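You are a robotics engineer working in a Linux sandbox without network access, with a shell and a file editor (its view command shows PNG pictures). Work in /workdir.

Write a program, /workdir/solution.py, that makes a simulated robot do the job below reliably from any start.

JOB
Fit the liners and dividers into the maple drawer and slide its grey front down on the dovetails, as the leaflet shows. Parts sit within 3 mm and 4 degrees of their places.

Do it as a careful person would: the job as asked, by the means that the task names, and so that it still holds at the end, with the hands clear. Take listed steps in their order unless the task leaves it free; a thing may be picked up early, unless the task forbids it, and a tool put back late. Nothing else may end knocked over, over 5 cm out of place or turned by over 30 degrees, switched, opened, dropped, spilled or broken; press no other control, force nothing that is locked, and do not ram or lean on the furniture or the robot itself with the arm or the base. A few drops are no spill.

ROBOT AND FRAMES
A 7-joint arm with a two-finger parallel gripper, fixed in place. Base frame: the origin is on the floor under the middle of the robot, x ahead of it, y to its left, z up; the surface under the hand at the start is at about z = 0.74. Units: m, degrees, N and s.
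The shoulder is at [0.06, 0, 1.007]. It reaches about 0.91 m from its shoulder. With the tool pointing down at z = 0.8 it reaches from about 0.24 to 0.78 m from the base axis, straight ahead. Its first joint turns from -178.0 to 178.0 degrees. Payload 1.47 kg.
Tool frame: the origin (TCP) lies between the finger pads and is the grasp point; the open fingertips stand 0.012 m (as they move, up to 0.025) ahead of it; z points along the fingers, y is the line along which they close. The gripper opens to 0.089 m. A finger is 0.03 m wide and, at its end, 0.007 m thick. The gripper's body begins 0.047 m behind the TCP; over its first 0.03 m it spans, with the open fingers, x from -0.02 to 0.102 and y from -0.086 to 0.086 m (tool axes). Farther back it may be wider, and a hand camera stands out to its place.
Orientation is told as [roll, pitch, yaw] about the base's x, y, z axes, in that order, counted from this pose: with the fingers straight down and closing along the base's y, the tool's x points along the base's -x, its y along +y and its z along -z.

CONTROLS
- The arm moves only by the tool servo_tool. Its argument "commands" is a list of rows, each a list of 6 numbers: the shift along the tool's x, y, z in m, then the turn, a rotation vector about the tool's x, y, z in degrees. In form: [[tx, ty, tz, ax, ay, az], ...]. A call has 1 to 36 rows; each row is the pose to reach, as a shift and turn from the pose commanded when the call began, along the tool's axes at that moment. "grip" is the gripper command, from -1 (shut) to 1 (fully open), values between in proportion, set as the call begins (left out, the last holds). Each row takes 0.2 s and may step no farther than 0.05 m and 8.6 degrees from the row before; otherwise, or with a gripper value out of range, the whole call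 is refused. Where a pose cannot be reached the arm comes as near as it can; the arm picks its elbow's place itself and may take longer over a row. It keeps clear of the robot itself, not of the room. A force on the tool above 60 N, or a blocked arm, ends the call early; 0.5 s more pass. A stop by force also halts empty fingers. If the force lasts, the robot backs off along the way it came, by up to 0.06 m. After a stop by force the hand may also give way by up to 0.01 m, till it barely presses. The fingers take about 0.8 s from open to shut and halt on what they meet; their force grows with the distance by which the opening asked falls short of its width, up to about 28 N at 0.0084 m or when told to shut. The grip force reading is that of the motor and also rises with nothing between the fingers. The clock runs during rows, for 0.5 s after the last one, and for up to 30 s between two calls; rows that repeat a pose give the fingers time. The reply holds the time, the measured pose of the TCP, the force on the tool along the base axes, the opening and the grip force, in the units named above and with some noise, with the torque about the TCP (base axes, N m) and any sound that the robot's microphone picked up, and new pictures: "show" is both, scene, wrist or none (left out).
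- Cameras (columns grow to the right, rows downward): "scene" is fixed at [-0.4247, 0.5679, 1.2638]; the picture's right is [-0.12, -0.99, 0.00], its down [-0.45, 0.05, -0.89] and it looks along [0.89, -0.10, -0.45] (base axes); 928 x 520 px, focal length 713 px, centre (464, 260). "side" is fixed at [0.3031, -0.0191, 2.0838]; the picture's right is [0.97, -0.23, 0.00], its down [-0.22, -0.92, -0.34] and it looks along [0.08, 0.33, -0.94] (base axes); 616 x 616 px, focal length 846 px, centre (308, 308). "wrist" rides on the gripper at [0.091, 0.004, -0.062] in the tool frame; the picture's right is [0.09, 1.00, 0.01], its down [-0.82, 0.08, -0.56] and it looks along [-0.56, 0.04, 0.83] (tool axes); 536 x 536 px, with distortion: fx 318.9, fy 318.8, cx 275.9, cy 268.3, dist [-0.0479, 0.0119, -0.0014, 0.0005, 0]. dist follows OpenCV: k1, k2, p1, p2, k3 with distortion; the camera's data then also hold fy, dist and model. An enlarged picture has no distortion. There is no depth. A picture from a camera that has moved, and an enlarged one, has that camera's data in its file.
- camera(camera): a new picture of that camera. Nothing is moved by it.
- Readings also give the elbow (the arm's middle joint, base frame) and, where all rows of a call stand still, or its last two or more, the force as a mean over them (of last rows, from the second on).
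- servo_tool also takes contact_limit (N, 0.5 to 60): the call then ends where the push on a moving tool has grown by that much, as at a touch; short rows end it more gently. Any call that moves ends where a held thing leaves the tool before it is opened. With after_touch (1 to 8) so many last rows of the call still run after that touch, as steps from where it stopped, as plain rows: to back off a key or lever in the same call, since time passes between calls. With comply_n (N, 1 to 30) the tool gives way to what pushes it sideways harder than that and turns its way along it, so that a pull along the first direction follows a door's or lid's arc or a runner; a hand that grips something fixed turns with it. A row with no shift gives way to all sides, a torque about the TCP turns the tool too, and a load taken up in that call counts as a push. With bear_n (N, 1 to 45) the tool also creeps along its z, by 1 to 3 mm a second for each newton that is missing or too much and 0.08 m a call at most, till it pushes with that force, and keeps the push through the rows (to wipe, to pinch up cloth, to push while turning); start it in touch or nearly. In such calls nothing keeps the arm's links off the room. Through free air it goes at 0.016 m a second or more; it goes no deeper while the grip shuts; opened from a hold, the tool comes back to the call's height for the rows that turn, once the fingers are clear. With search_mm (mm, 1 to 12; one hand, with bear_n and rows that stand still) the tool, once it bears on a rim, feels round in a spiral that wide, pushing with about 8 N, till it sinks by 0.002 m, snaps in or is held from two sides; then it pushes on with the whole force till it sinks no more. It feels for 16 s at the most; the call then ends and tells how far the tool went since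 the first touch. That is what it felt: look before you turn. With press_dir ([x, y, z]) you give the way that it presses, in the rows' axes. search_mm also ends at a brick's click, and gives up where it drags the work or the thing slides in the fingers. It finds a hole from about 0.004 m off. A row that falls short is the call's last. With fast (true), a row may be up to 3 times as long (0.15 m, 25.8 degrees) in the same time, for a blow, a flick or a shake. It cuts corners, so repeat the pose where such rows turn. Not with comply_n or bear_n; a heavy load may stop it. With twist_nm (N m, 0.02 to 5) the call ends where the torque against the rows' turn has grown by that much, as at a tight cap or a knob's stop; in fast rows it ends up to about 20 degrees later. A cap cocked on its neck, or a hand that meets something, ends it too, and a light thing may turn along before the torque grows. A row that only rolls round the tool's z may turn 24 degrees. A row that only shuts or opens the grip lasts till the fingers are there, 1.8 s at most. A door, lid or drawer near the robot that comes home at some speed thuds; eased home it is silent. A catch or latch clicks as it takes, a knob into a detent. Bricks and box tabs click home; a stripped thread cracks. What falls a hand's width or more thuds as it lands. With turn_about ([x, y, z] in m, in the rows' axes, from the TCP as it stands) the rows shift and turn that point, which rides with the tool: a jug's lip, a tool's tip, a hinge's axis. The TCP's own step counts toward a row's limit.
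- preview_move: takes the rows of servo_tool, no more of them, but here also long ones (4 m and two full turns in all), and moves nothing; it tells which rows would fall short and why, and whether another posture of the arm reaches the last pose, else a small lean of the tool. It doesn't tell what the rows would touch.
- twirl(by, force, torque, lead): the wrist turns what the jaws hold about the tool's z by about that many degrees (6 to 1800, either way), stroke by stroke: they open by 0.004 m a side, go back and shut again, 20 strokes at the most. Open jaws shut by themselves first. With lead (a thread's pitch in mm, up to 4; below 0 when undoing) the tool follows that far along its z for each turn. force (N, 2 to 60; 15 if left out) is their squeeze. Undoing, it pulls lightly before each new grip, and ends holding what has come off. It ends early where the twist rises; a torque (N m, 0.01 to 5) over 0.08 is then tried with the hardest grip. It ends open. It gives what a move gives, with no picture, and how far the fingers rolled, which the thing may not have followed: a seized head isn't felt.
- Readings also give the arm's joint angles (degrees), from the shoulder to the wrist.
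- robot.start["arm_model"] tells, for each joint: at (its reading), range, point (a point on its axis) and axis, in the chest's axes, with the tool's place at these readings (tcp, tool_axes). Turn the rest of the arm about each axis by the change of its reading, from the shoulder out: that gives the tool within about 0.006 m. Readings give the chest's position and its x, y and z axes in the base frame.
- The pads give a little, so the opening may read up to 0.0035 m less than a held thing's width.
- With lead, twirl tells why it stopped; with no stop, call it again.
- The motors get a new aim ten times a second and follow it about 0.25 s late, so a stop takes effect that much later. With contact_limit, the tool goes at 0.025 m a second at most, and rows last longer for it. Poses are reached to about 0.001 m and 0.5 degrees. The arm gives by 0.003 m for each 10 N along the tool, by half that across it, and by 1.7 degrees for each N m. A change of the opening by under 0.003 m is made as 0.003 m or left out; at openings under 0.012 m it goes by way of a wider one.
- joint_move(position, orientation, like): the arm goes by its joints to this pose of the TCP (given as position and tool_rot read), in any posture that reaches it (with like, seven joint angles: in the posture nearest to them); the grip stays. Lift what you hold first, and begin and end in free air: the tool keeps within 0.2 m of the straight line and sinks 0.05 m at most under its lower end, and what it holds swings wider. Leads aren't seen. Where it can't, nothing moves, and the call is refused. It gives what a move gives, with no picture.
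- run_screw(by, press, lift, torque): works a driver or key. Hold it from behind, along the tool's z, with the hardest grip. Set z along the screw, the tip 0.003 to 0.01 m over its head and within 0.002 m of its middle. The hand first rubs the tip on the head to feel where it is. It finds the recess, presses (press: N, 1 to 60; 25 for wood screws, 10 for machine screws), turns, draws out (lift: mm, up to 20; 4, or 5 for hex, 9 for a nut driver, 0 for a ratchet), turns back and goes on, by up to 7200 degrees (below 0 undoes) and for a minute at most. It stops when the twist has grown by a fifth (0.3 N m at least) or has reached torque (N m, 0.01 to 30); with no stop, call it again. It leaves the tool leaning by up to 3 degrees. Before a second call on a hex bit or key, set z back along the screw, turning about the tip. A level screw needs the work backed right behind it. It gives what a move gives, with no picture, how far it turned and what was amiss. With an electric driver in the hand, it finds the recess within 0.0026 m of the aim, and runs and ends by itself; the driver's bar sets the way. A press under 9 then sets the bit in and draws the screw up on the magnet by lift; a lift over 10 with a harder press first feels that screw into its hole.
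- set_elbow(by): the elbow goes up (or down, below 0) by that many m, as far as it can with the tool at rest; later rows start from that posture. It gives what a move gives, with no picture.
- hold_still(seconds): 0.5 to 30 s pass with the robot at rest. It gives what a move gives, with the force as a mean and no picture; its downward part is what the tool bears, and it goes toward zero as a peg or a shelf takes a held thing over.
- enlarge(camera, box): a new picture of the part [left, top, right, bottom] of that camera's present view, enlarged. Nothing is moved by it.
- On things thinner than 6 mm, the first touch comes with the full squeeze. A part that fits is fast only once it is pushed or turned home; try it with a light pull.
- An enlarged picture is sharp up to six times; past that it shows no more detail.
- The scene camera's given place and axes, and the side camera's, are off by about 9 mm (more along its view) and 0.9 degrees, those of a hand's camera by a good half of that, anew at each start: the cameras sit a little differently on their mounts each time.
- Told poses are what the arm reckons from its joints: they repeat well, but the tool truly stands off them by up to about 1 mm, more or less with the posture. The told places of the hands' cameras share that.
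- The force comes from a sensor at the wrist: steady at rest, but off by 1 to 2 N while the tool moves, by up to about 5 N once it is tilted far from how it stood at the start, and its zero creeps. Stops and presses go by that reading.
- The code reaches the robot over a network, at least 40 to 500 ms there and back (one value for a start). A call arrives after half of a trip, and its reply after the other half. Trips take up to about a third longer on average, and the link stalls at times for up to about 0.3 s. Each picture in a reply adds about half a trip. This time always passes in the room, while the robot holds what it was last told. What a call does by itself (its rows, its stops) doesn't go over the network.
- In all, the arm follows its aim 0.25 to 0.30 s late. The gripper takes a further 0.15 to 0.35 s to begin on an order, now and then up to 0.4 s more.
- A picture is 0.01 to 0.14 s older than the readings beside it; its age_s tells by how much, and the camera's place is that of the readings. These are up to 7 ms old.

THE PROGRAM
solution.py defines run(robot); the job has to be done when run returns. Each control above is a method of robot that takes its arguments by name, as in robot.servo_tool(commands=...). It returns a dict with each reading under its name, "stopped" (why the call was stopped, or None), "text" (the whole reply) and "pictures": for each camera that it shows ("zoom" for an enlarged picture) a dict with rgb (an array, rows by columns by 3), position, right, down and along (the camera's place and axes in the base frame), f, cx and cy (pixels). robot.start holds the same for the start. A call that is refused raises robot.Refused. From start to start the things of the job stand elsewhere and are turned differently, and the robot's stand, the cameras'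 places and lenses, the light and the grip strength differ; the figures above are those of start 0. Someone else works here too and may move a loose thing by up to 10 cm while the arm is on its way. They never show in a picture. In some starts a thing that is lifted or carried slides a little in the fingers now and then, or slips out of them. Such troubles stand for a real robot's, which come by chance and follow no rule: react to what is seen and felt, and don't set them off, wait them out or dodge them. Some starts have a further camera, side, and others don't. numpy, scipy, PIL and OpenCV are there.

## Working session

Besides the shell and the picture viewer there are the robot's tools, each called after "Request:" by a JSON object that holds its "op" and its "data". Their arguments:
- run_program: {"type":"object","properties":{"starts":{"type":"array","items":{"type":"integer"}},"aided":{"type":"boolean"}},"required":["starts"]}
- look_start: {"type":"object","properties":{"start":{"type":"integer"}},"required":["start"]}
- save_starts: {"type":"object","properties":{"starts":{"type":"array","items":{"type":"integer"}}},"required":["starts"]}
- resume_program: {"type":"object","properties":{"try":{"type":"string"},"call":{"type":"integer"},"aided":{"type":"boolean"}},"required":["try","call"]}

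Start 0 reads:
time: 0.0
position: [0.4443, 0.2859, 0.9936]
tool_rot: [0.0, 0.0, 0.0]
contact_force: [0.0, 0.0, 0.0]
ft_torque: [0.0, 0.0, 0.0]
opening: 0.0887
grasp_force: 0.1
joint angles: [35.7, 0.9, 1.0, 111.5, 0.0, 67.6, -143.3]
elbow: [0.106, 0.034, 1.2987]
chest position: [0.0, -0.0, 1.0071]
chest axes: [[1.0, -0.0004, 0.0], [0.0004, 1.0, 0.0], [0.0, 0.0, 1.0]]
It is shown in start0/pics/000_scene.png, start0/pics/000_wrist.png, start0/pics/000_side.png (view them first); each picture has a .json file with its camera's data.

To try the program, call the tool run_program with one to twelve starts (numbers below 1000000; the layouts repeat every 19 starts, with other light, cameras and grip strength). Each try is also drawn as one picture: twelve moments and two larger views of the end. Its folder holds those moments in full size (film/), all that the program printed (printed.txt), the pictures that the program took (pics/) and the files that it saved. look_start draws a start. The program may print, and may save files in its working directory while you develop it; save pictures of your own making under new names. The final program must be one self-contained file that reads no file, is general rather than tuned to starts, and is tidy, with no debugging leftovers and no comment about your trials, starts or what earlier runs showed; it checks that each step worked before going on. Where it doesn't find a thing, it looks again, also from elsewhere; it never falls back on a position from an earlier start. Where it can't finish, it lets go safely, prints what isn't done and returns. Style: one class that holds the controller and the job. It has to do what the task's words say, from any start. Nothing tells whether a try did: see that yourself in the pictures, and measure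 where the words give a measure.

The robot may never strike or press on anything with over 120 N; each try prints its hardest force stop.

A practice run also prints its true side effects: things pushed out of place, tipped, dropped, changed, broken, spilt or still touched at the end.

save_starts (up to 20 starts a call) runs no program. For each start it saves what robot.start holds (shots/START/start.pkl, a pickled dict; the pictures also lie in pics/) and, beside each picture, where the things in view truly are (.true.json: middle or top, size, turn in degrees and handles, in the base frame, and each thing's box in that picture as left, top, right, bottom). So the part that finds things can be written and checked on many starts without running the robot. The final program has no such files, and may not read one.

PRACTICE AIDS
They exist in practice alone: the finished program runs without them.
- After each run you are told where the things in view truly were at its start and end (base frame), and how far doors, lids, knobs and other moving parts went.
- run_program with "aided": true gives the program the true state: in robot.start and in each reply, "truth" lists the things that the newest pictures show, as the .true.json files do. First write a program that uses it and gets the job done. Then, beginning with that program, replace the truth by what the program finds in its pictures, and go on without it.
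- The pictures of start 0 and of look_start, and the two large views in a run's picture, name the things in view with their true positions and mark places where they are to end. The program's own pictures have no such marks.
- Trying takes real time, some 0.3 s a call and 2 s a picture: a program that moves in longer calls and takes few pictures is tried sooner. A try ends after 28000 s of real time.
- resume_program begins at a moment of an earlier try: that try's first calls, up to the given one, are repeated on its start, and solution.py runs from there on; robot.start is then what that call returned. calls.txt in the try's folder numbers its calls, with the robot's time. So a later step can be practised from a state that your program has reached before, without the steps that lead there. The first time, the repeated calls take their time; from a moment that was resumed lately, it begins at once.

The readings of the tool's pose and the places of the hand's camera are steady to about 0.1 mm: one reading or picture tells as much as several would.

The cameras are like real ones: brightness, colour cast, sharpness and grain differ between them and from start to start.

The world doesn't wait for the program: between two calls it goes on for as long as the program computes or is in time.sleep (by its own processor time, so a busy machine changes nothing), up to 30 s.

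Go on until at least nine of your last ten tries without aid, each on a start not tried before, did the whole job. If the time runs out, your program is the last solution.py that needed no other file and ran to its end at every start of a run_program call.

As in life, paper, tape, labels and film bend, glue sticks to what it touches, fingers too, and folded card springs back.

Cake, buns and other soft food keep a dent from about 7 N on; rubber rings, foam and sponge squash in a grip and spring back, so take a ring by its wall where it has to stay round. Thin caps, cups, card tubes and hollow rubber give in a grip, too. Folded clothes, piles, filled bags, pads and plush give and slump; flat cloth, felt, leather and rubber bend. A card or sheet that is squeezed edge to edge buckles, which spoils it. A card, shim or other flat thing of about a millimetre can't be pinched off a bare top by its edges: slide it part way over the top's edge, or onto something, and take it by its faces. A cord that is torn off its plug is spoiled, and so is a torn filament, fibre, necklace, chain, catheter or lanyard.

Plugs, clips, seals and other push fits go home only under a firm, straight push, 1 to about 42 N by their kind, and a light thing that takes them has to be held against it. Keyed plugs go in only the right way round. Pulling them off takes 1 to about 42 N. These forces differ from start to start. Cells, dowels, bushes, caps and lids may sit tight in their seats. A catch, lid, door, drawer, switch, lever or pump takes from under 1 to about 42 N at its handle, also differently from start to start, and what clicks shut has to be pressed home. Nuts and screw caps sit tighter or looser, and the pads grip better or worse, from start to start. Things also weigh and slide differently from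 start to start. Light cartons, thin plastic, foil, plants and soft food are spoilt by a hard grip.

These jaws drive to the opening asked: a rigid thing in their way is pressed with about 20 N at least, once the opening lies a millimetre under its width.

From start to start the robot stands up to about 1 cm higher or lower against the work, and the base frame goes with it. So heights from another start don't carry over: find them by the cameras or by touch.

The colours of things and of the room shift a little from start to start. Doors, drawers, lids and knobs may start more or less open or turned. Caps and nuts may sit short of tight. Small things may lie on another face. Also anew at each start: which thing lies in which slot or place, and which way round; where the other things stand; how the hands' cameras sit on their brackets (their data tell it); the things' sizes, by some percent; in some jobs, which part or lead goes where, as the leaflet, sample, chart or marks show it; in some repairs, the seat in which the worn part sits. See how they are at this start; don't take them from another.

```bash
cd /workdir && ls -laR . | head -50 && cat start0/pics/*.json; nproc; free -g; python3 -c "import cv2, scipy, numpy; print(cv2.__version__, scipy.__version__, numpy.__version__)"
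```

```text
.:
total 16
drwxr-xr-x  4 agent agent 4096 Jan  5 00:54 .
drwxr-xr-x 22 root  root  4096 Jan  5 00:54 ..
drwxr-xr-x  2 agent agent 4096 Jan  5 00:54 pics
drwxr-xr-x  3 agent agent 4096 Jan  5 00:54 start0

./pics:
total 8
drwxr-xr-x 2 agent agent 4096 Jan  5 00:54 .
drwxr-xr-x 4 agent agent 4096 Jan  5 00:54 ..

./start0:
total 12
drwxr-xr-x 3 agent agent 4096 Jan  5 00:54 .
drwxr-xr-x 4 agent agent 4096 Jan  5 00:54 ..
drwxr-xr-x 2 agent agent 4096 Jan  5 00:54 pics

./start0/pics:
total 1884
drwxr-xr-x 2 agent agent   4096 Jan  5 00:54 .
drwxr-xr-x 3 agent agent   4096 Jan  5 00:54 ..
-rw-r--r-- 1 agent agent    200 Jan  1  1970 000_scene.json
-rw-r--r-- 1 agent agent 803057 Jan  1  1970 000_scene.png
-rw-r--r-- 1 agent agent    199 Jan  1  1970 000_side.json
-rw-r--r-- 1 agent agent 676434 Jan  1  1970 000_side.png
-rw-r--r-- 1 agent agent    276 Jan  1  1970 000_wrist.json
-rw-r--r-- 1 agent agent 418563 Jan  1  1970 000_wrist.png
{"position": [-0.4247, 0.5679, 1.2638], "right": [-0.1175, -0.9931, 0.0], "down": [-0.4468, 0.0528, -0.8931], "along": [0.8869, -0.1049, -0.4499], "f": 713.4, "cx": 464.0, "cy": 260.0, "age_s": 0.062}{"position": [0.3031, -0.0191, 2.0838], "right": [0.9724, -0.2333, 0.0], "down": [-0.2196, -0.9151, -0.3381], "along": [0.0789, 0.3288, -0.9411], "f": 846.2, "cx": 308.0, "cy": 308.0, "age_s": 0.082}{"position": [0.3536, 0.2898, 1.0561], "right": [-0.087, 0.9962, -0.0093], "down": [0.8245, 0.0772, 0.5606], "along": [0.5591, 0.0411, -0.828], "f": 318.9, "cx": 275.9, "cy": 268.3, "fy": 318.8, "dist": [-0.0479, 0.0119, -0.0014, 0.0005, 0], "model": "radial", "age_s": 0.032}2
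               total        used        free      shared  buff/cache   available
Mem:               3           0           3           0           0           3
Swap:              0           0           0
4.12.0 1.16.1 2.3.5
```

View /workdir/start0/pics/000_scene.png

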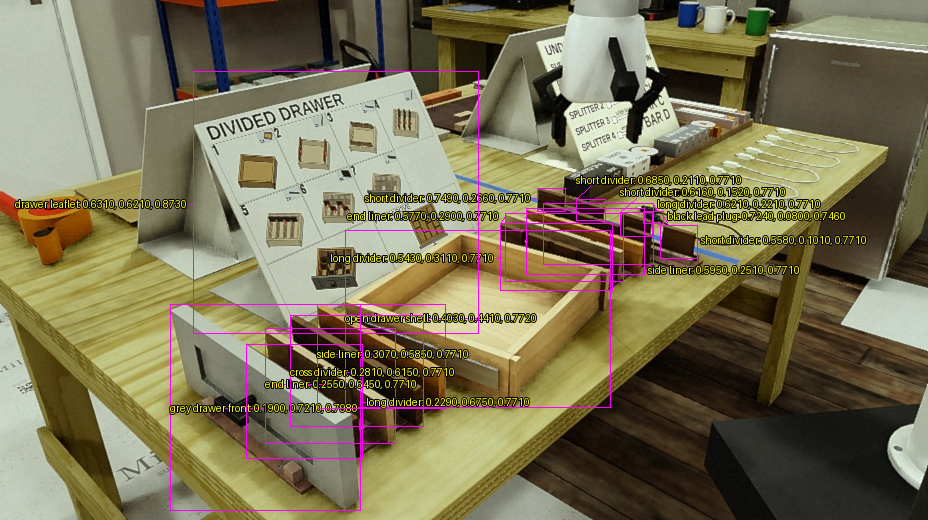

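View /workdir/start0/pics/000_wrist.png

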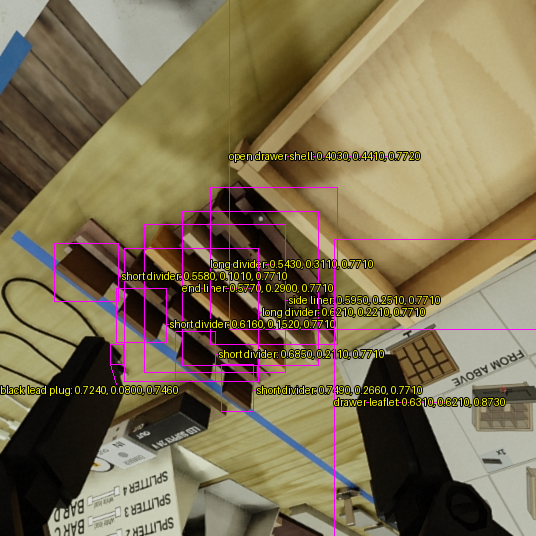

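View /workdir/start0/pics/000_side.png

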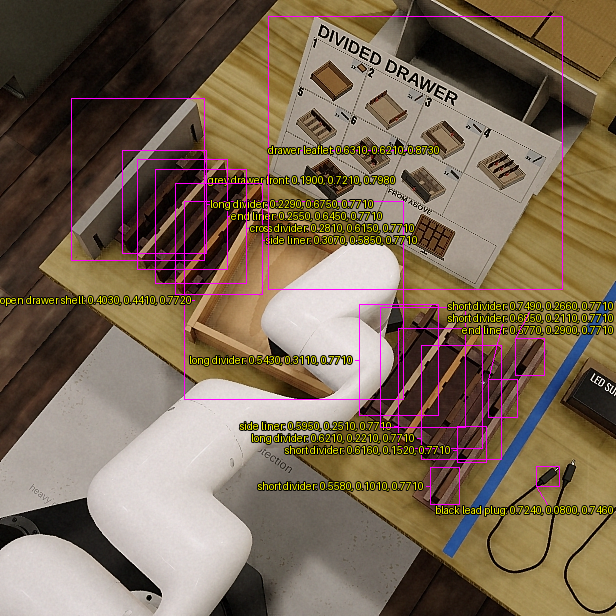

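Request:
{"op": "save_starts", "data": {"starts": [0,1,2,3,4,5,6,7,8,9,10,11,12,13,14,15,16,17,18]}}

```text
shots/0: start.pkl, pics/000_scene.true.json, pics/000_wrist.true.json, pics/000_side.true.json
shots/1: start.pkl, pics/000_scene.true.json, pics/000_wrist.true.json, pics/000_side.true.json
shots/2: start.pkl, pics/000_scene.true.json, pics/000_wrist.true.json, pics/000_side.true.json
shots/3: start.pkl, pics/000_scene.true.json, pics/000_wrist.true.json, pics/000_side.true.json
shots/4: start.pkl, pics/000_scene.true.json, pics/000_wrist.true.json, pics/000_side.true.json
shots/5: start.pkl, pics/000_scene.true.json, pics/000_wrist.true.json, pics/000_side.true.json
shots/6: start.pkl, pics/000_scene.true.json, pics/000_wrist.true.json, pics/000_side.true.json
shots/7: start.pkl, pics/000_scene.true.json, pics/000_wrist.true.json, pics/000_side.true.json
shots/8: start.pkl, pics/000_scene.true.json, pics/000_wrist.true.json, pics/000_side.true.json
shots/9: start.pkl, pics/000_scene.true.json, pics/000_wrist.true.json, pics/000_side.true.json
shots/10: start.pkl, pics/000_scene.true.json, pics/000_wrist.true.json, pics/000_side.true.json
shots/11: start.pkl, pics/000_scene.true.json, pics/000_wrist.true.json, pics/000_side.true.json
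shots/12: start.pkl, pics/000_scene.true.json, pics/000_wrist.true.json, pics/000_side.true.json
shots/13: start.pkl, pics/000_scene.true.json, pics/000_wrist.true.json, pics/000_side.true.json
shots/14: start.pkl, pics/000_scene.true.json, pics/000_wrist.true.json, pics/000_side.true.json
shots/15: start.pkl, pics/000_scene.true.json, pics/000_wrist.true.json, pics/000_side.true.json
shots/16: start.pkl, pics/000_scene.true.json, pics/000_wrist.true.json, pics/000_side.true.json
shots/17: start.pkl, pics/000_scene.true.json, pics/000_wrist.true.json, pics/000_side.true.json
shots/18: start.pkl, pics/000_scene.true.json, pics/000_wrist.true.json, pics/000_side.true.json
```

```bash
cd /workdir && ls shots/0 shots/0/pics; cat shots/0/pics/000_scene.true.json; echo; python3 -c "
import pickle
d=pickle.load(open('shots/0/start.pkl','rb'))
for k,v in d.items():
    if k!='pictures': print(k, v)
for k,v in d['pictures'].items():
    print(k,{a:(b if a!='rgb' else b.shape) for a,b in v.items()})
"
```

```text
shots/0:
pics
start.pkl

shots/0/pics:
000_scene.json
000_scene.png
000_scene.true.json
000_side.json
000_side.png
000_side.true.json
000_wrist.json
000_wrist.png
000_wrist.true.json
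{"time_s": 0.0, "things": [{"name": "open drawer shell", "centre": [0.403, 0.441, 0.772], "size": [0.275, 0.254, 0.063], "yaw": -40.0, "tilt": 0, "foot_top_z": [0.74, 0.804], "box": [345, 230, 610, 407]}, {"name": "grey drawer front", "centre": [0.19, 0.721, 0.798], "size": [0.301, 0.047, 0.104], "yaw": -139.0, "tilt": 0, "foot_top_z": [0.746, 0.85], "box": [170, 304, 360, 510]}, {"name": "side liner", "centre": [0.595, 0.251, 0.771], "size": [0.221, 0.01, 0.049], "yaw": -139.0, "tilt": 0, "foot_top_z": [0.746, 0.796], "box": [526, 208, 644, 274]}, {"name": "end liner", "centre": [0.255, 0.645, 0.771], "size": [0.222, 0.01, 0.049], "yaw": 41.0, "tilt": 0, "foot_top_z": [0.746, 0.796], "box": [265, 328, 395, 443]}, {"name": "side liner", "centre": [0.307, 0.585, 0.771], "size": [0.221, 0.01, 0.049], "yaw": -139.0, "tilt": 0, "foot_top_z": [0.746, 0.796], "box": [317, 304, 445, 408]}, {"name": "end liner", "centre": [0.577, 0.29, 0.771], "size": [0.222, 0.01, 0.049], "yaw": -139.0, "tilt": 0, "foot_top_z": [0.746, 0.796], "box": [505, 213, 623, 281]}, {"name": "long divider", "centre": [0.543, 0.311, 0.771], "size": [0.206, 0.01, 0.049], "yaw": 41.0, "tilt": 0, "foot_top_z": [0.746, 0.796], "box": [500, 223, 612, 290]}, {"name": "long divider", "centre": [0.229, 0.675, 0.771], "size": [0.206, 0.01, 0.049], "yaw": -139.0, "tilt": 0, "foot_top_z": [0.746, 0.796], "box": [246, 344, 362, 458]}, {"name": "long divider", "centre": [0.621, 0.221, 0.771], "size": [0.206, 0.01, 0.049], "yaw": -139.0, "tilt": 0, "foot_top_z": [0.746, 0.796], "box": [543, 203, 653, 264]}, {"name": "cross divider", "centre": [0.281, 0.615, 0.771], "size": [0.228, 0.01, 0.049], "yaw": -139.0, "tilt": 0, "foot_top_z": [0.746, 0.796], "box": [290, 315, 423, 426]}, {"name": "short divider", "centre": [0.558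, 0.101, 0.771], "size": [0.053, 0.01, 0.049], "yaw": 41.0, "tilt": 0, "foot_top_z": [0.746, 0.796], "box": [660, 225, 697, 258]}, {"name": "short divider", "centre": [0.616, 0.152, 0.771], "size": [0.053, 0.01, 0.049], "yaw": 38.0, "tilt": 0, "foot_top_z": [0.746, 0.796], "box": [620, 212, 652, 236]}, {"name": "short divider", "centre": [0.685, 0.211, 0.771], "size": [0.053, 0.01, 0.049], "yaw": 41.0, "tilt": 0, "foot_top_z": [0.746, 0.796], "box": [576, 199, 605, 220]}, {"name": "short divider", "centre": [0.749, 0.266, 0.771], "size": [0.053, 0.01, 0.049], "yaw": 41.0, "tilt": 0, "foot_top_z": [0.746, 0.796], "box": [537, 188, 565, 211]}, {"name": "drawer leaflet", "centre": [0.631, 0.621, 0.873], "size": [0.42, 0.193, 0.265], "yaw": -45.0, "tilt": 0, "foot_top_z": [0.74, 1.006], "box": [193, 71, 478, 333]}, {"name": "black lead plug", "centre": [0.724, 0.08, 0.746], "size": [0.012, 0.012, 0.046], "yaw": -66.0, "tilt": 90, "foot_top_z": [0.74, 0.752], "box": [643, 211, 663, 223]}]}
stopped None
text time: 0.0
position: [0.4443, 0.2859, 0.9936]
tool_rot: [0.0, 0.0, 0.0]
contact_force: [0.0, 0.0, 0.0]
ft_torque: [0.0, 0.0, 0.0]
opening: 0.0887
grasp_force: 0.1
joint angles: [35.7, 0.9, 1.0, 111.5, 0.0, 67.6, -143.3]
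elbow: [0.106, 0.034, 1.2987]
chest position: [0.0, -0.0, 1.0071]
chest axes: [[1.0, -0.0004, 0.0], [0.0004, 1.0, 0.0], [0.0, 0.0, 1.0]]
time 0.0
position [0.4443, 0.2859, 0.9936]
tool_rot [0.0, 0.0, 0.0]
contact_force [0.0, 0.0, 0.0]
ft_torque [0.0, 0.0, 0.0]
opening 0.0887
grasp_force 0.1
joint angles [35.7, 0.9, 1.0, 111.5, 0.0, 67.6, -143.3]
elbow [0.106, 0.034, 1.2987]
chest position [0.0, -0.0, 1.0071]
chest axes [[1.0, -0.0004, 0.0], [0.0004, 1.0, 0.0], [0.0, 0.0, 1.0]]
arm_model {'at': [35.69, 0.86, 0.99, 111.55, -0.02, 67.64, -143.33], 'range': [[-175.0, 175.0], [-116.0, 118.0], [-175.0, 175.0], [-3.0, 181.0], [-175.0, 175.0], [-95.0, 178.0], [-175.0, 175.0]], 'point': [[0.06, 0.0, 0.0], [0.06, 0.0, 0.0], [0.0636, 0.0026, 0.293], [0.1057, 0.0339, 0.2922], [0.3833, 0.2407, 0.2333], [0.3833, 0.2407, 0.2333], [0.4442, 0.286, 0.1362]], 'axis': [[0.0, 0.0, 1.0], [-0.5834, 0.8122, 0.0], [0.0122, 0.0087, 0.9999], [-0.5972, 0.8021, 0.0003], [0.7414, 0.5522, -0.3812], [-0.5973, 0.802, 0.0], [-0.0006, -0.0005, -1.0]], 'slides': [False, False, False, False, False, False, False], 'tcp': [0.4441, 0.286, -0.0136], 'tool_axes': [[-1.0, -0.0002, 0.0006], [-0.0002, 1.0, -0.0005], [-0.0006, -0.0005, -1.0]]}
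scene {'position': array([-0.4247,  0.5679,  1.2638]), 'right': array([-0.1175, -0.9931,  0.    ]), 'down': array([-0.4468,  0.0528, -0.8931]), 'along': array([ 0.8869, -0.1049, -0.4499]), 'f': 713.4, 'cx': 464.0, 'cy': 260.0, 'age_s': 0.062, 'rgb': (520, 928, 3)}
wrist {'position': array([0.3536, 0.2898, 1.0561]), 'right': array([-0.087 ,  0.9962, -0.0093]), 'down': array([0.8245, 0.0772, 0.5606]), 'along': array([ 0.5591,  0.0411, -0.828 ]), 'f': 318.9, 'cx': 275.9, 'cy': 268.3, 'fy': 318.8, 'dist': array([-0.0479,  0.0119, -0.0014,  0.0005,  0.    ]), 'model': 'radial', 'age_s': 0.032, 'rgb': (536, 536, 3)}
side {'position': array([ 0.3031, -0.0191,  2.0838]), 'right': array([ 0.9724, -0.2333,  0.    ]), 'down': array([-0.2196, -0.9151, -0.3381]), 'along': array([ 0.0789,  0.3288, -0.9411]), 'f': 846.2, 'cx': 308.0, 'cy': 308.0, 'age_s': 0.082, 'rgb': (616, 616, 3)}
```

```bash
cd /workdir && python3 -c "
from PIL import Image
import numpy as np
for name,rng in (('a',range(0,6)),('b',range(6,12)),('c',range(12,19))):
    ims=[Image.open(f'shots/{i}/pics/000_scene.png') for i in rng]
    print([i.size for i in ims])
    W=Image.new('RGB',(928*2,520*((len(ims)+1)//2)))
    for k,im in enumerate(ims): W.paste(im,((k%2)*928,(k//2)*520))
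    W.save(f'pics/scenes_{name}.png')
"
```

```text
[(928, 520), (928, 520), (928, 520), (928, 520), (928, 520), (928, 520)]
[(928, 520), (928, 520), (928, 520), (928, 520), (928, 520), (928, 520)]
[(928, 520), (928, 520), (928, 520), (928, 520), (928, 520), (928, 520), (928, 520)]
```

View /workdir/pics/scenes_a.png

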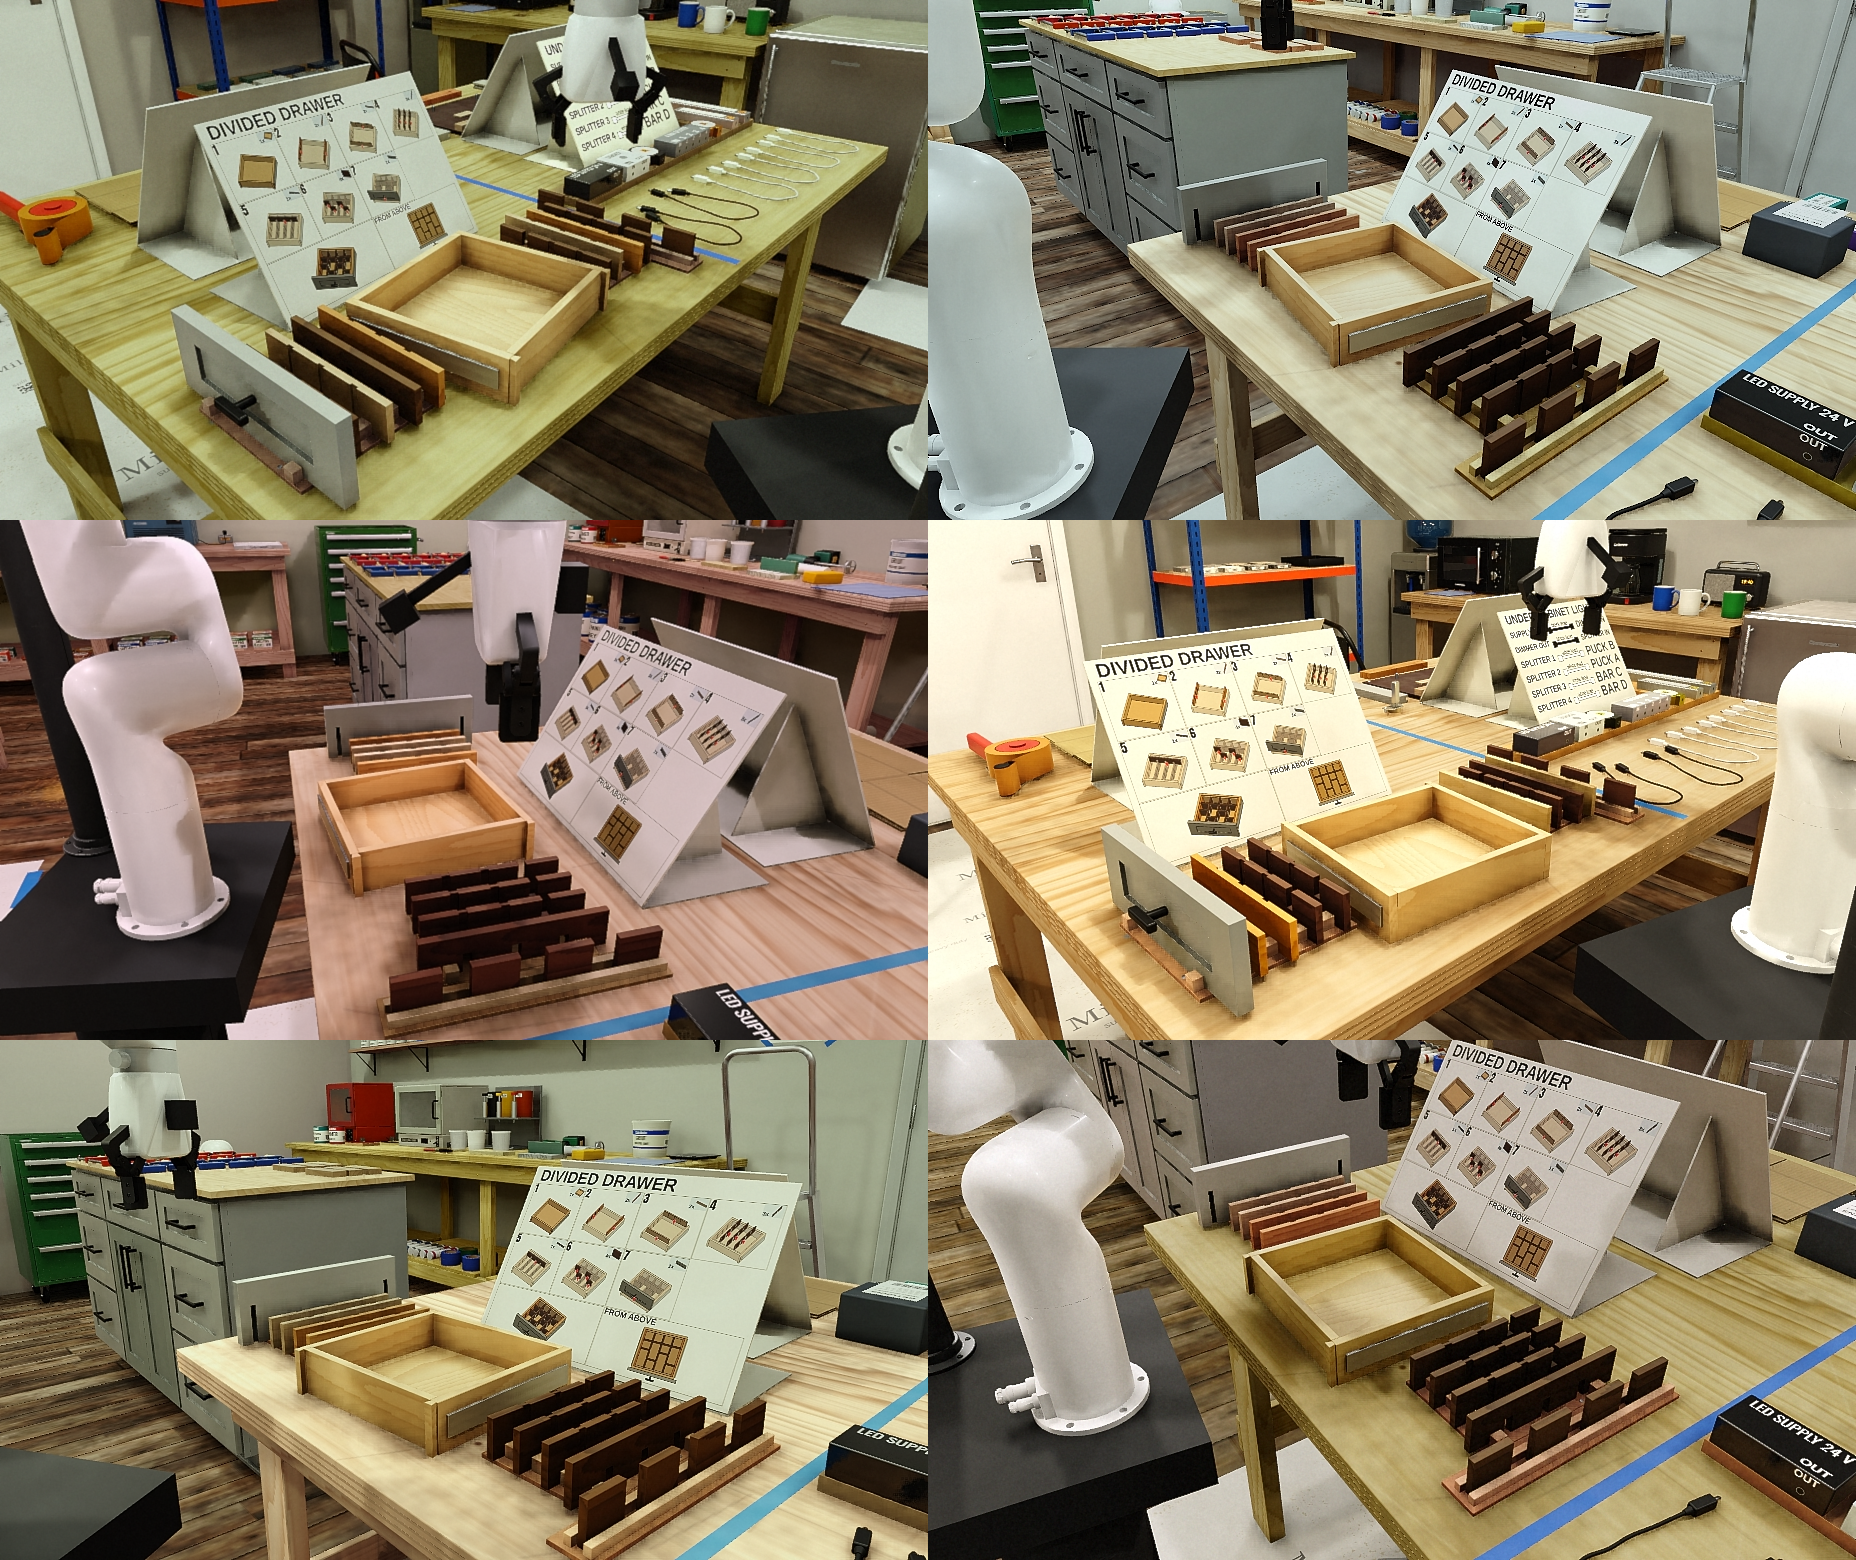

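```bash
cd /workdir && python3 -c "
import pickle,json,numpy as np
for i in range(19):
    d=pickle.load(open(f'shots/{i}/start.pkl','rb'))
    th={}
    for c in ('scene','side','wrist'):
        for t in json.load(open(f'shots/{i}/pics/000_{c}.true.json'))['things']:
            th[(t['name'],tuple(t['centre']))]=t
    print('START',i,d['position'],d['tool_rot'],d['joint angles'],d['chest position'],list(d['pictures']), d['pictures']['scene']['position'])
    sh=[t for t in th.values() if 'shell' in t['name']][0]
    print('  shell',sh['centre'],sh['size'],sh['yaw'],sh['foot_top_z'])
    for t in th.values():
        if 'front' in t['name'] or 'leaflet' in t['name']: print('  ',t['name'],t['centre'],t['size'],t['yaw'],t['foot_top_z'])
    from collections import Counter
    print('  ',dict(Counter(t['name'] for t in th.values())))
"
```

```text
START 0 [0.4443, 0.2859, 0.9936] [0.0, 0.0, 0.0] [35.7, 0.9, 1.0, 111.5, 0.0, 67.6, -143.3] [0.0, -0.0, 1.0071] ['scene', 'wrist', 'side'] [-0.4247  0.5679  1.2638]
  shell [0.403, 0.441, 0.772] [0.275, 0.254, 0.063] -40.0 [0.74, 0.804]
   grey drawer front [0.19, 0.721, 0.798] [0.301, 0.047, 0.104] -139.0 [0.746, 0.85]
   drawer leaflet [0.631, 0.621, 0.873] [0.42, 0.193, 0.265] -45.0 [0.74, 1.006]
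   {'open drawer shell': 1, 'grey drawer front': 1, 'side liner': 2, 'end liner': 2, 'long divider': 3, 'cross divider': 1, 'short divider': 4, 'drawer leaflet': 1, 'black lead plug': 1}
START 1 [0.2634, 0.4547, 1.0838] [0.0, 0.0, 0.0] [65.9, 4.0, 0.0, 93.0, 0.0, 83.0, -114.1] [0.0, -0.0001, 1.007] ['scene', 'wrist', 'side'] [ 0.372  -0.4901  1.2038]
  shell [0.387, 0.347, 0.764] [0.258, 0.238, 0.059] -61.0 [0.734, 0.794]
   grey drawer front [0.184, 0.631, 0.789] [0.282, 0.044, 0.097] -143.0 [0.74, 0.837]
   drawer leaflet [0.6, 0.517, 0.867] [0.42, 0.193, 0.265] -59.0 [0.734, 1.0]
   {'open drawer shell': 1, 'grey drawer front': 1, 'side liner': 2, 'end liner': 2, 'long divider': 3, 'cross divider': 1, 'short divider': 4, 'drawer leaflet': 1}
START 2 [0.4395, -0.1454, 1.0355] [0.0, 0.0, -0.1] [-45.7, -15.3, 21.9, 120.3, 5.9, 74.0, 154.0] [-0.0001, -0.0001, 1.007] ['scene', 'wrist', 'side'] [ 0.3567 -0.6594  1.2035]
  shell [0.36, 0.17, 0.763] [0.262, 0.242, 0.06] 17.0 [0.733, 0.793]
   grey drawer front [0.326, 0.522, 0.788] [0.286, 0.044, 0.099] -168.0 [0.738, 0.837]
   {'open drawer shell': 1, 'grey drawer front': 1, 'side liner': 2, 'end liner': 2, 'long divider': 3, 'cross divider': 1, 'short divider': 4, 'black lead plug': 1, 'black lead': 1}
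START 3 [0.4762, -0.0055, 1.025] [-0.1, 0.0, 0.0] [83.7, -41.1, -64.3, 117.6, -36.6, 84.5, -149.5] [0.0001, 0.0001, 1.0069] ['scene', 'wrist', 'side'] [-0.3383  0.6898  1.1862]
  shell [0.411, 0.283, 0.767] [0.267, 0.247, 0.061] 99.0 [0.736, 0.797]
   grey drawer front [0.36, 0.619, 0.792] [0.292, 0.045, 0.101] -165.0 [0.742, 0.842]
   {'open drawer shell': 1, 'grey drawer front': 1, 'side liner': 2, 'end liner': 2, 'long divider': 3, 'cross divider': 1, 'short divider': 4, 'black lead': 1, 'black lead plug': 1}
START 4 [-0.0013, 0.45, 0.9968] [0.0, 0.0, 0.0] [96.2, -4.0, 1.5, 116.5, 0.1, 67.5, -82.3] [0.0001, -0.0001, 1.0068] ['scene', 'wrist', 'side'] [ 0.6319 -0.3421  1.1066]
  shell [0.357, 0.48, 0.774] [0.266, 0.246, 0.061] -29.0 [0.744, 0.805]
   grey drawer front [0.081, 0.7, 0.8] [0.291, 0.045, 0.101] -123.0 [0.75, 0.85]
   {'open drawer shell': 1, 'grey drawer front': 1, 'side liner': 2, 'end liner': 2, 'long divider': 3, 'cross divider': 1, 'short divider': 4}
START 5 [0.386, -0.0671, 1.0592] [0.0, 0.0, 0.0] [-34.7, -30.3, 17.7, 128.4, 8.9, 80.8, 159.2] [0.0, -0.0001, 1.007] ['scene', 'wrist', 'side'] [ 0.0783 -0.6994  1.2857]
  shell [0.416, 0.03, 0.773] [0.258, 0.239, 0.059] -84.0 [0.743, 0.802]
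   grey drawer front [0.413, 0.393, 0.797] [0.282, 0.044, 0.098] -172.0 [0.748, 0.846]
   drawer leaflet [0.704, 0.107, 0.875] [0.42, 0.193, 0.265] -79.0 [0.743, 1.008]
   {'open drawer shell': 1, 'grey drawer front': 1, 'side liner': 2, 'end liner': 2, 'long divider': 3, 'cross divider': 1, 'short divider': 4, 'drawer leaflet': 1}
START 6 [0.4128, -0.2564, 1.0738] [-0.1, 0.0, 0.1] [-38.6, -8.4, 2.4, 108.5, 0.3, 79.8, 143.6] [0.0, 0.0001, 1.007] ['scene', 'wrist', 'side'] [-0.109  -0.6676  1.2409]
  shell [0.412, -0.026, 0.771] [0.269, 0.249, 0.062] 174.0 [0.739, 0.802]
   grey drawer front [0.504, 0.334, 0.796] [0.295, 0.046, 0.102] 169.0 [0.745, 0.847]
   {'open drawer shell': 1, 'grey drawer front': 1, 'side liner': 2, 'end liner': 2, 'long divider': 3, 'cross divider': 1, 'short divider': 4, 'black lead plug': 2}
START 7 [0.2724, -0.2591, 1.0611] [0.1, 0.0, 0.0] [-51.3, -28.1, 0.5, 127.9, 0.3, 80.2, 129.1] [-0.0001, -0.0, 1.007] ['scene', 'wrist', 'side'] [-0.1171 -0.9534  1.3809]
  shell [0.484, 0.008, 0.779] [0.265, 0.245, 0.061] -111.0 [0.749, 0.81]
   grey drawer front [0.538, 0.369, 0.805] [0.29, 0.045, 0.1] 171.0 [0.754, 0.855]
   {'open drawer shell': 1, 'grey drawer front': 1, 'side liner': 2, 'end liner': 2, 'long divider': 3, 'cross divider': 1, 'short divider': 4, 'black lead': 1, 'black lead plug': 1}
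START 8 [0.2093, 0.4763, 1.1032] [0.0, 0.0, 0.0] [72.4, 4.7, 0.2, 88.9, 0.0, 86.3, -107.4] [0.0001, 0.0001, 1.0068] ['scene', 'wrist', 'side'] [ 0.3352 -0.4327  1.1912]
  shell [0.339, 0.402, 0.778] [0.263, 0.243, 0.061] 50.0 [0.748, 0.809]
   grey drawer front [0.181, 0.737, 0.798] [0.288, 0.045, 0.099] 38.0 [0.748, 0.848]
   drawer leaflet [0.541, 0.592, 0.881] [0.42, 0.193, 0.265] -54.0 [0.748, 1.014]
   {'open drawer shell': 1, 'grey drawer front': 1, 'side liner': 2, 'end liner': 2, 'long divider': 3, 'cross divider': 1, 'short divider': 4, 'drawer leaflet': 1}
START 9 [0.3705, -0.3807, 0.9957] [0.0, 0.0, 0.0] [-48.9, 3.1, -1.9, 108.5, 0.1, 68.3, 129.1] [-0.0002, -0.0, 1.0071] ['scene', 'wrist', 'side'] [-0.1034 -1.0293  1.2601]
  shell [0.453, 0.035, 0.767] [0.275, 0.254, 0.063] 87.0 [0.735, 0.798]
   grey drawer front [0.474, 0.384, 0.793] [0.3, 0.046, 0.104] -180.0 [0.741, 0.845]
   {'open drawer shell': 1, 'grey drawer front': 1, 'side liner': 2, 'end liner': 2, 'long divider': 3, 'cross divider': 1, 'short divider': 4, 'black lead plug': 1, 'black lead': 1}
START 10 [0.2127, 0.4016, 1.0886] [0.0, 0.0, 0.0] [69.1, -9.5, 0.1, 107.2, 0.0, 82.2, -110.7] [0.0001, -0.0, 1.007] ['scene', 'wrist', 'side'] [ 0.2117 -0.5924  1.1779]
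  shell [0.447, 0.253, 0.778] [0.269, 0.248, 0.062] 98.0 [0.747, 0.809]
   grey drawer front [0.436, 0.597, 0.803] [0.294, 0.045, 0.102] -167.0 [0.753, 0.854]
   {'open drawer shell': 1, 'grey drawer front': 1, 'side liner': 2, 'end liner': 2, 'long divider': 3, 'cross divider': 1, 'short divider': 4}
START 11 [0.365, 0.2842, 1.0856] [0.0, 0.0, 0.0] [41.4, -11.9, 1.4, 110.1, 0.3, 81.9, -137.2] [-0.0, -0.0, 1.007] ['scene', 'wrist', 'side'] [ 0.7034 -0.4945  1.1395]
  shell [0.348, 0.308, 0.76] [0.257, 0.238, 0.059] -46.0 [0.73, 0.79]
   grey drawer front [0.179, 0.591, 0.784] [0.281, 0.043, 0.097] -143.0 [0.736, 0.833]
   drawer leaflet [0.583, 0.457, 0.863] [0.42, 0.193, 0.265] -52.0 [0.73, 0.996]
   {'open drawer shell': 1, 'grey drawer front': 1, 'side liner': 2, 'end liner': 2, 'long divider': 3, 'cross divider': 1, 'short divider': 4, 'drawer leaflet': 1}
START 12 [0.4704, 0.0062, 1.0762] [0.0, 0.0, -0.1] [83.7, -38.5, -59.8, 110.9, -32.5, 90.8, -150.1] [-0.0, 0.0, 1.0069] ['scene', 'wrist', 'side'] [ 0.1529 -0.7049  1.0913]
  shell [0.399, 0.118, 0.766] [0.277, 0.256, 0.064] -77.0 [0.734, 0.798]
   grey drawer front [0.33, 0.482, 0.793] [0.303, 0.047, 0.105] -166.0 [0.74, 0.845]
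   drawer leaflet [0.69, 0.129, 0.867] [0.42, 0.193, 0.265] -81.0 [0.734, 1.0]
   {'open drawer shell': 1, 'grey drawer front': 1, 'side liner': 2, 'end liner': 2, 'long divider': 3, 'cross divider': 1, 'short divider': 4, 'drawer leaflet': 1}
START 13 [0.4451, 0.2944, 1.0298] [0.0, 0.0, 0.0] [34.1, 1.2, 3.3, 105.2, -0.1, 73.6, -142.6] [-0.0, -0.0001, 1.007] ['scene', 'wrist', 'side'] [ 0.3522 -0.6242  1.2379]
  shell [0.386, 0.232, 0.766] [0.269, 0.249, 0.062] -143.0 [0.735, 0.797]
   grey drawer front [0.264, 0.55, 0.792] [0.294, 0.045, 0.102] -149.0 [0.741, 0.843]
   drawer leaflet [0.613, 0.411, 0.868] [0.42, 0.193, 0.265] -55.0 [0.735, 1.001]
   {'open drawer shell': 1, 'grey drawer front': 1, 'side liner': 2, 'end liner': 2, 'long divider': 3, 'cross divider': 1, 'short divider': 4, 'drawer leaflet': 1}
START 14 [0.3953, 0.359, 1.0399] [0.0, 0.0, 0.0] [46.4, 2.3, 0.6, 102.3, 0.0, 75.4, -133.1] [-0.0001, -0.0002, 1.0069] ['scene', 'wrist', 'side'] [ 0.2361 -0.8585  1.3687]
  shell [0.488, 0.245, 0.765] [0.26, 0.24, 0.06] -76.0 [0.735, 0.794]
   grey drawer front [0.423, 0.606, 0.789] [0.284, 0.044, 0.098] -168.0 [0.74, 0.838]
   drawer leaflet [0.752, 0.333, 0.867] [0.42, 0.193, 0.265] -81.0 [0.735, 1.0]
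   {'open drawer shell': 1, 'grey drawer front': 1, 'side liner': 2, 'end liner': 2, 'long divider': 3, 'cross divider': 1, 'short divider': 4, 'drawer leaflet': 1}
START 15 [0.4645, 0.2113, 1.0692] [0.0, 0.0, 0.0] [27.3, -4.5, 0.2, 105.2, 0.0, 79.3, -152.4] [-0.0, -0.0, 1.0071] ['scene', 'wrist', 'side'] [ 0.108  -0.7023  1.1399]
  shell [0.439, 0.08, 0.777] [0.274, 0.253, 0.063] -170.0 [0.746, 0.809]
   grey drawer front [0.382, 0.455, 0.803] [0.299, 0.046, 0.103] -171.0 [0.752, 0.855]
   drawer leaflet [0.687, 0.177, 0.879] [0.42, 0.193, 0.265] -77.0 [0.746, 1.011]
   {'open drawer shell': 1, 'grey drawer front': 1, 'side liner': 2, 'end liner': 2, 'long divider': 3, 'cross divider': 1, 'short divider': 4, 'drawer leaflet': 1}
START 16 [0.4552, 0.0836, 1.0438] [0.0, 0.0, -0.1] [93.2, -40.9, -60.1, 117.1, -34.6, 86.9, -137.3] [-0.0002, -0.0001, 1.0069] ['scene', 'wrist', 'side'] [-0.203  -1.0126  1.2906]
  shell [0.42, -0.03, 0.768] [0.276, 0.255, 0.063] 171.0 [0.736, 0.8]
   grey drawer front [0.532, 0.336, 0.794] [0.302, 0.047, 0.104] 167.0 [0.742, 0.847]
   drawer leaflet [0.701, -0.051, 0.869] [0.42, 0.193, 0.265] -103.0 [0.736, 1.002]
   {'open drawer shell': 1, 'grey drawer front': 1, 'side liner': 2, 'end liner': 2, 'long divider': 3, 'cross divider': 1, 'short divider': 4, 'drawer leaflet': 1}
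START 17 [-0.0983, 0.4505, 1.018] [0.0, 0.0, 0.0] [108.8, -0.1, 0.6, 108.6, 0.0, 71.5, -70.6] [-0.0002, -0.0, 1.007] ['scene', 'wrist', 'side'] [ 0.5531 -0.6107  1.4251]
  shell [0.212, 0.473, 0.777] [0.264, 0.244, 0.061] -134.0 [0.746, 0.807]
   grey drawer front [-0.085, 0.668, 0.802] [0.288, 0.045, 0.1] -122.0 [0.752, 0.852]
   {'open drawer shell': 1, 'grey drawer front': 1, 'side liner': 2, 'end liner': 2, 'long divider': 3, 'cross divider': 1, 'short divider': 4}
START 18 [0.4468, -0.0542, 1.0283] [0.0, 0.0, 0.1] [75.5, -48.7, -59.3, 121.1, -40.3, 89.2, -152.0] [-0.0002, 0.0, 1.007] ['scene', 'wrist', 'side'] [-0.0481 -0.714   1.2881]
  shell [0.409, -0.061, 0.775] [0.268, 0.247, 0.062] 172.0 [0.744, 0.806]
   grey drawer front [0.511, 0.291, 0.8] [0.293, 0.045, 0.101] 168.0 [0.75, 0.851]
   drawer leaflet [0.7, -0.154, 0.877] [0.42, 0.193, 0.265] -102.0 [0.744, 1.009]
   {'open drawer shell': 1, 'grey drawer front': 1, 'side liner': 2, 'end liner': 2, 'long divider': 3, 'cross divider': 1, 'short divider': 4, 'drawer leaflet': 1}
```

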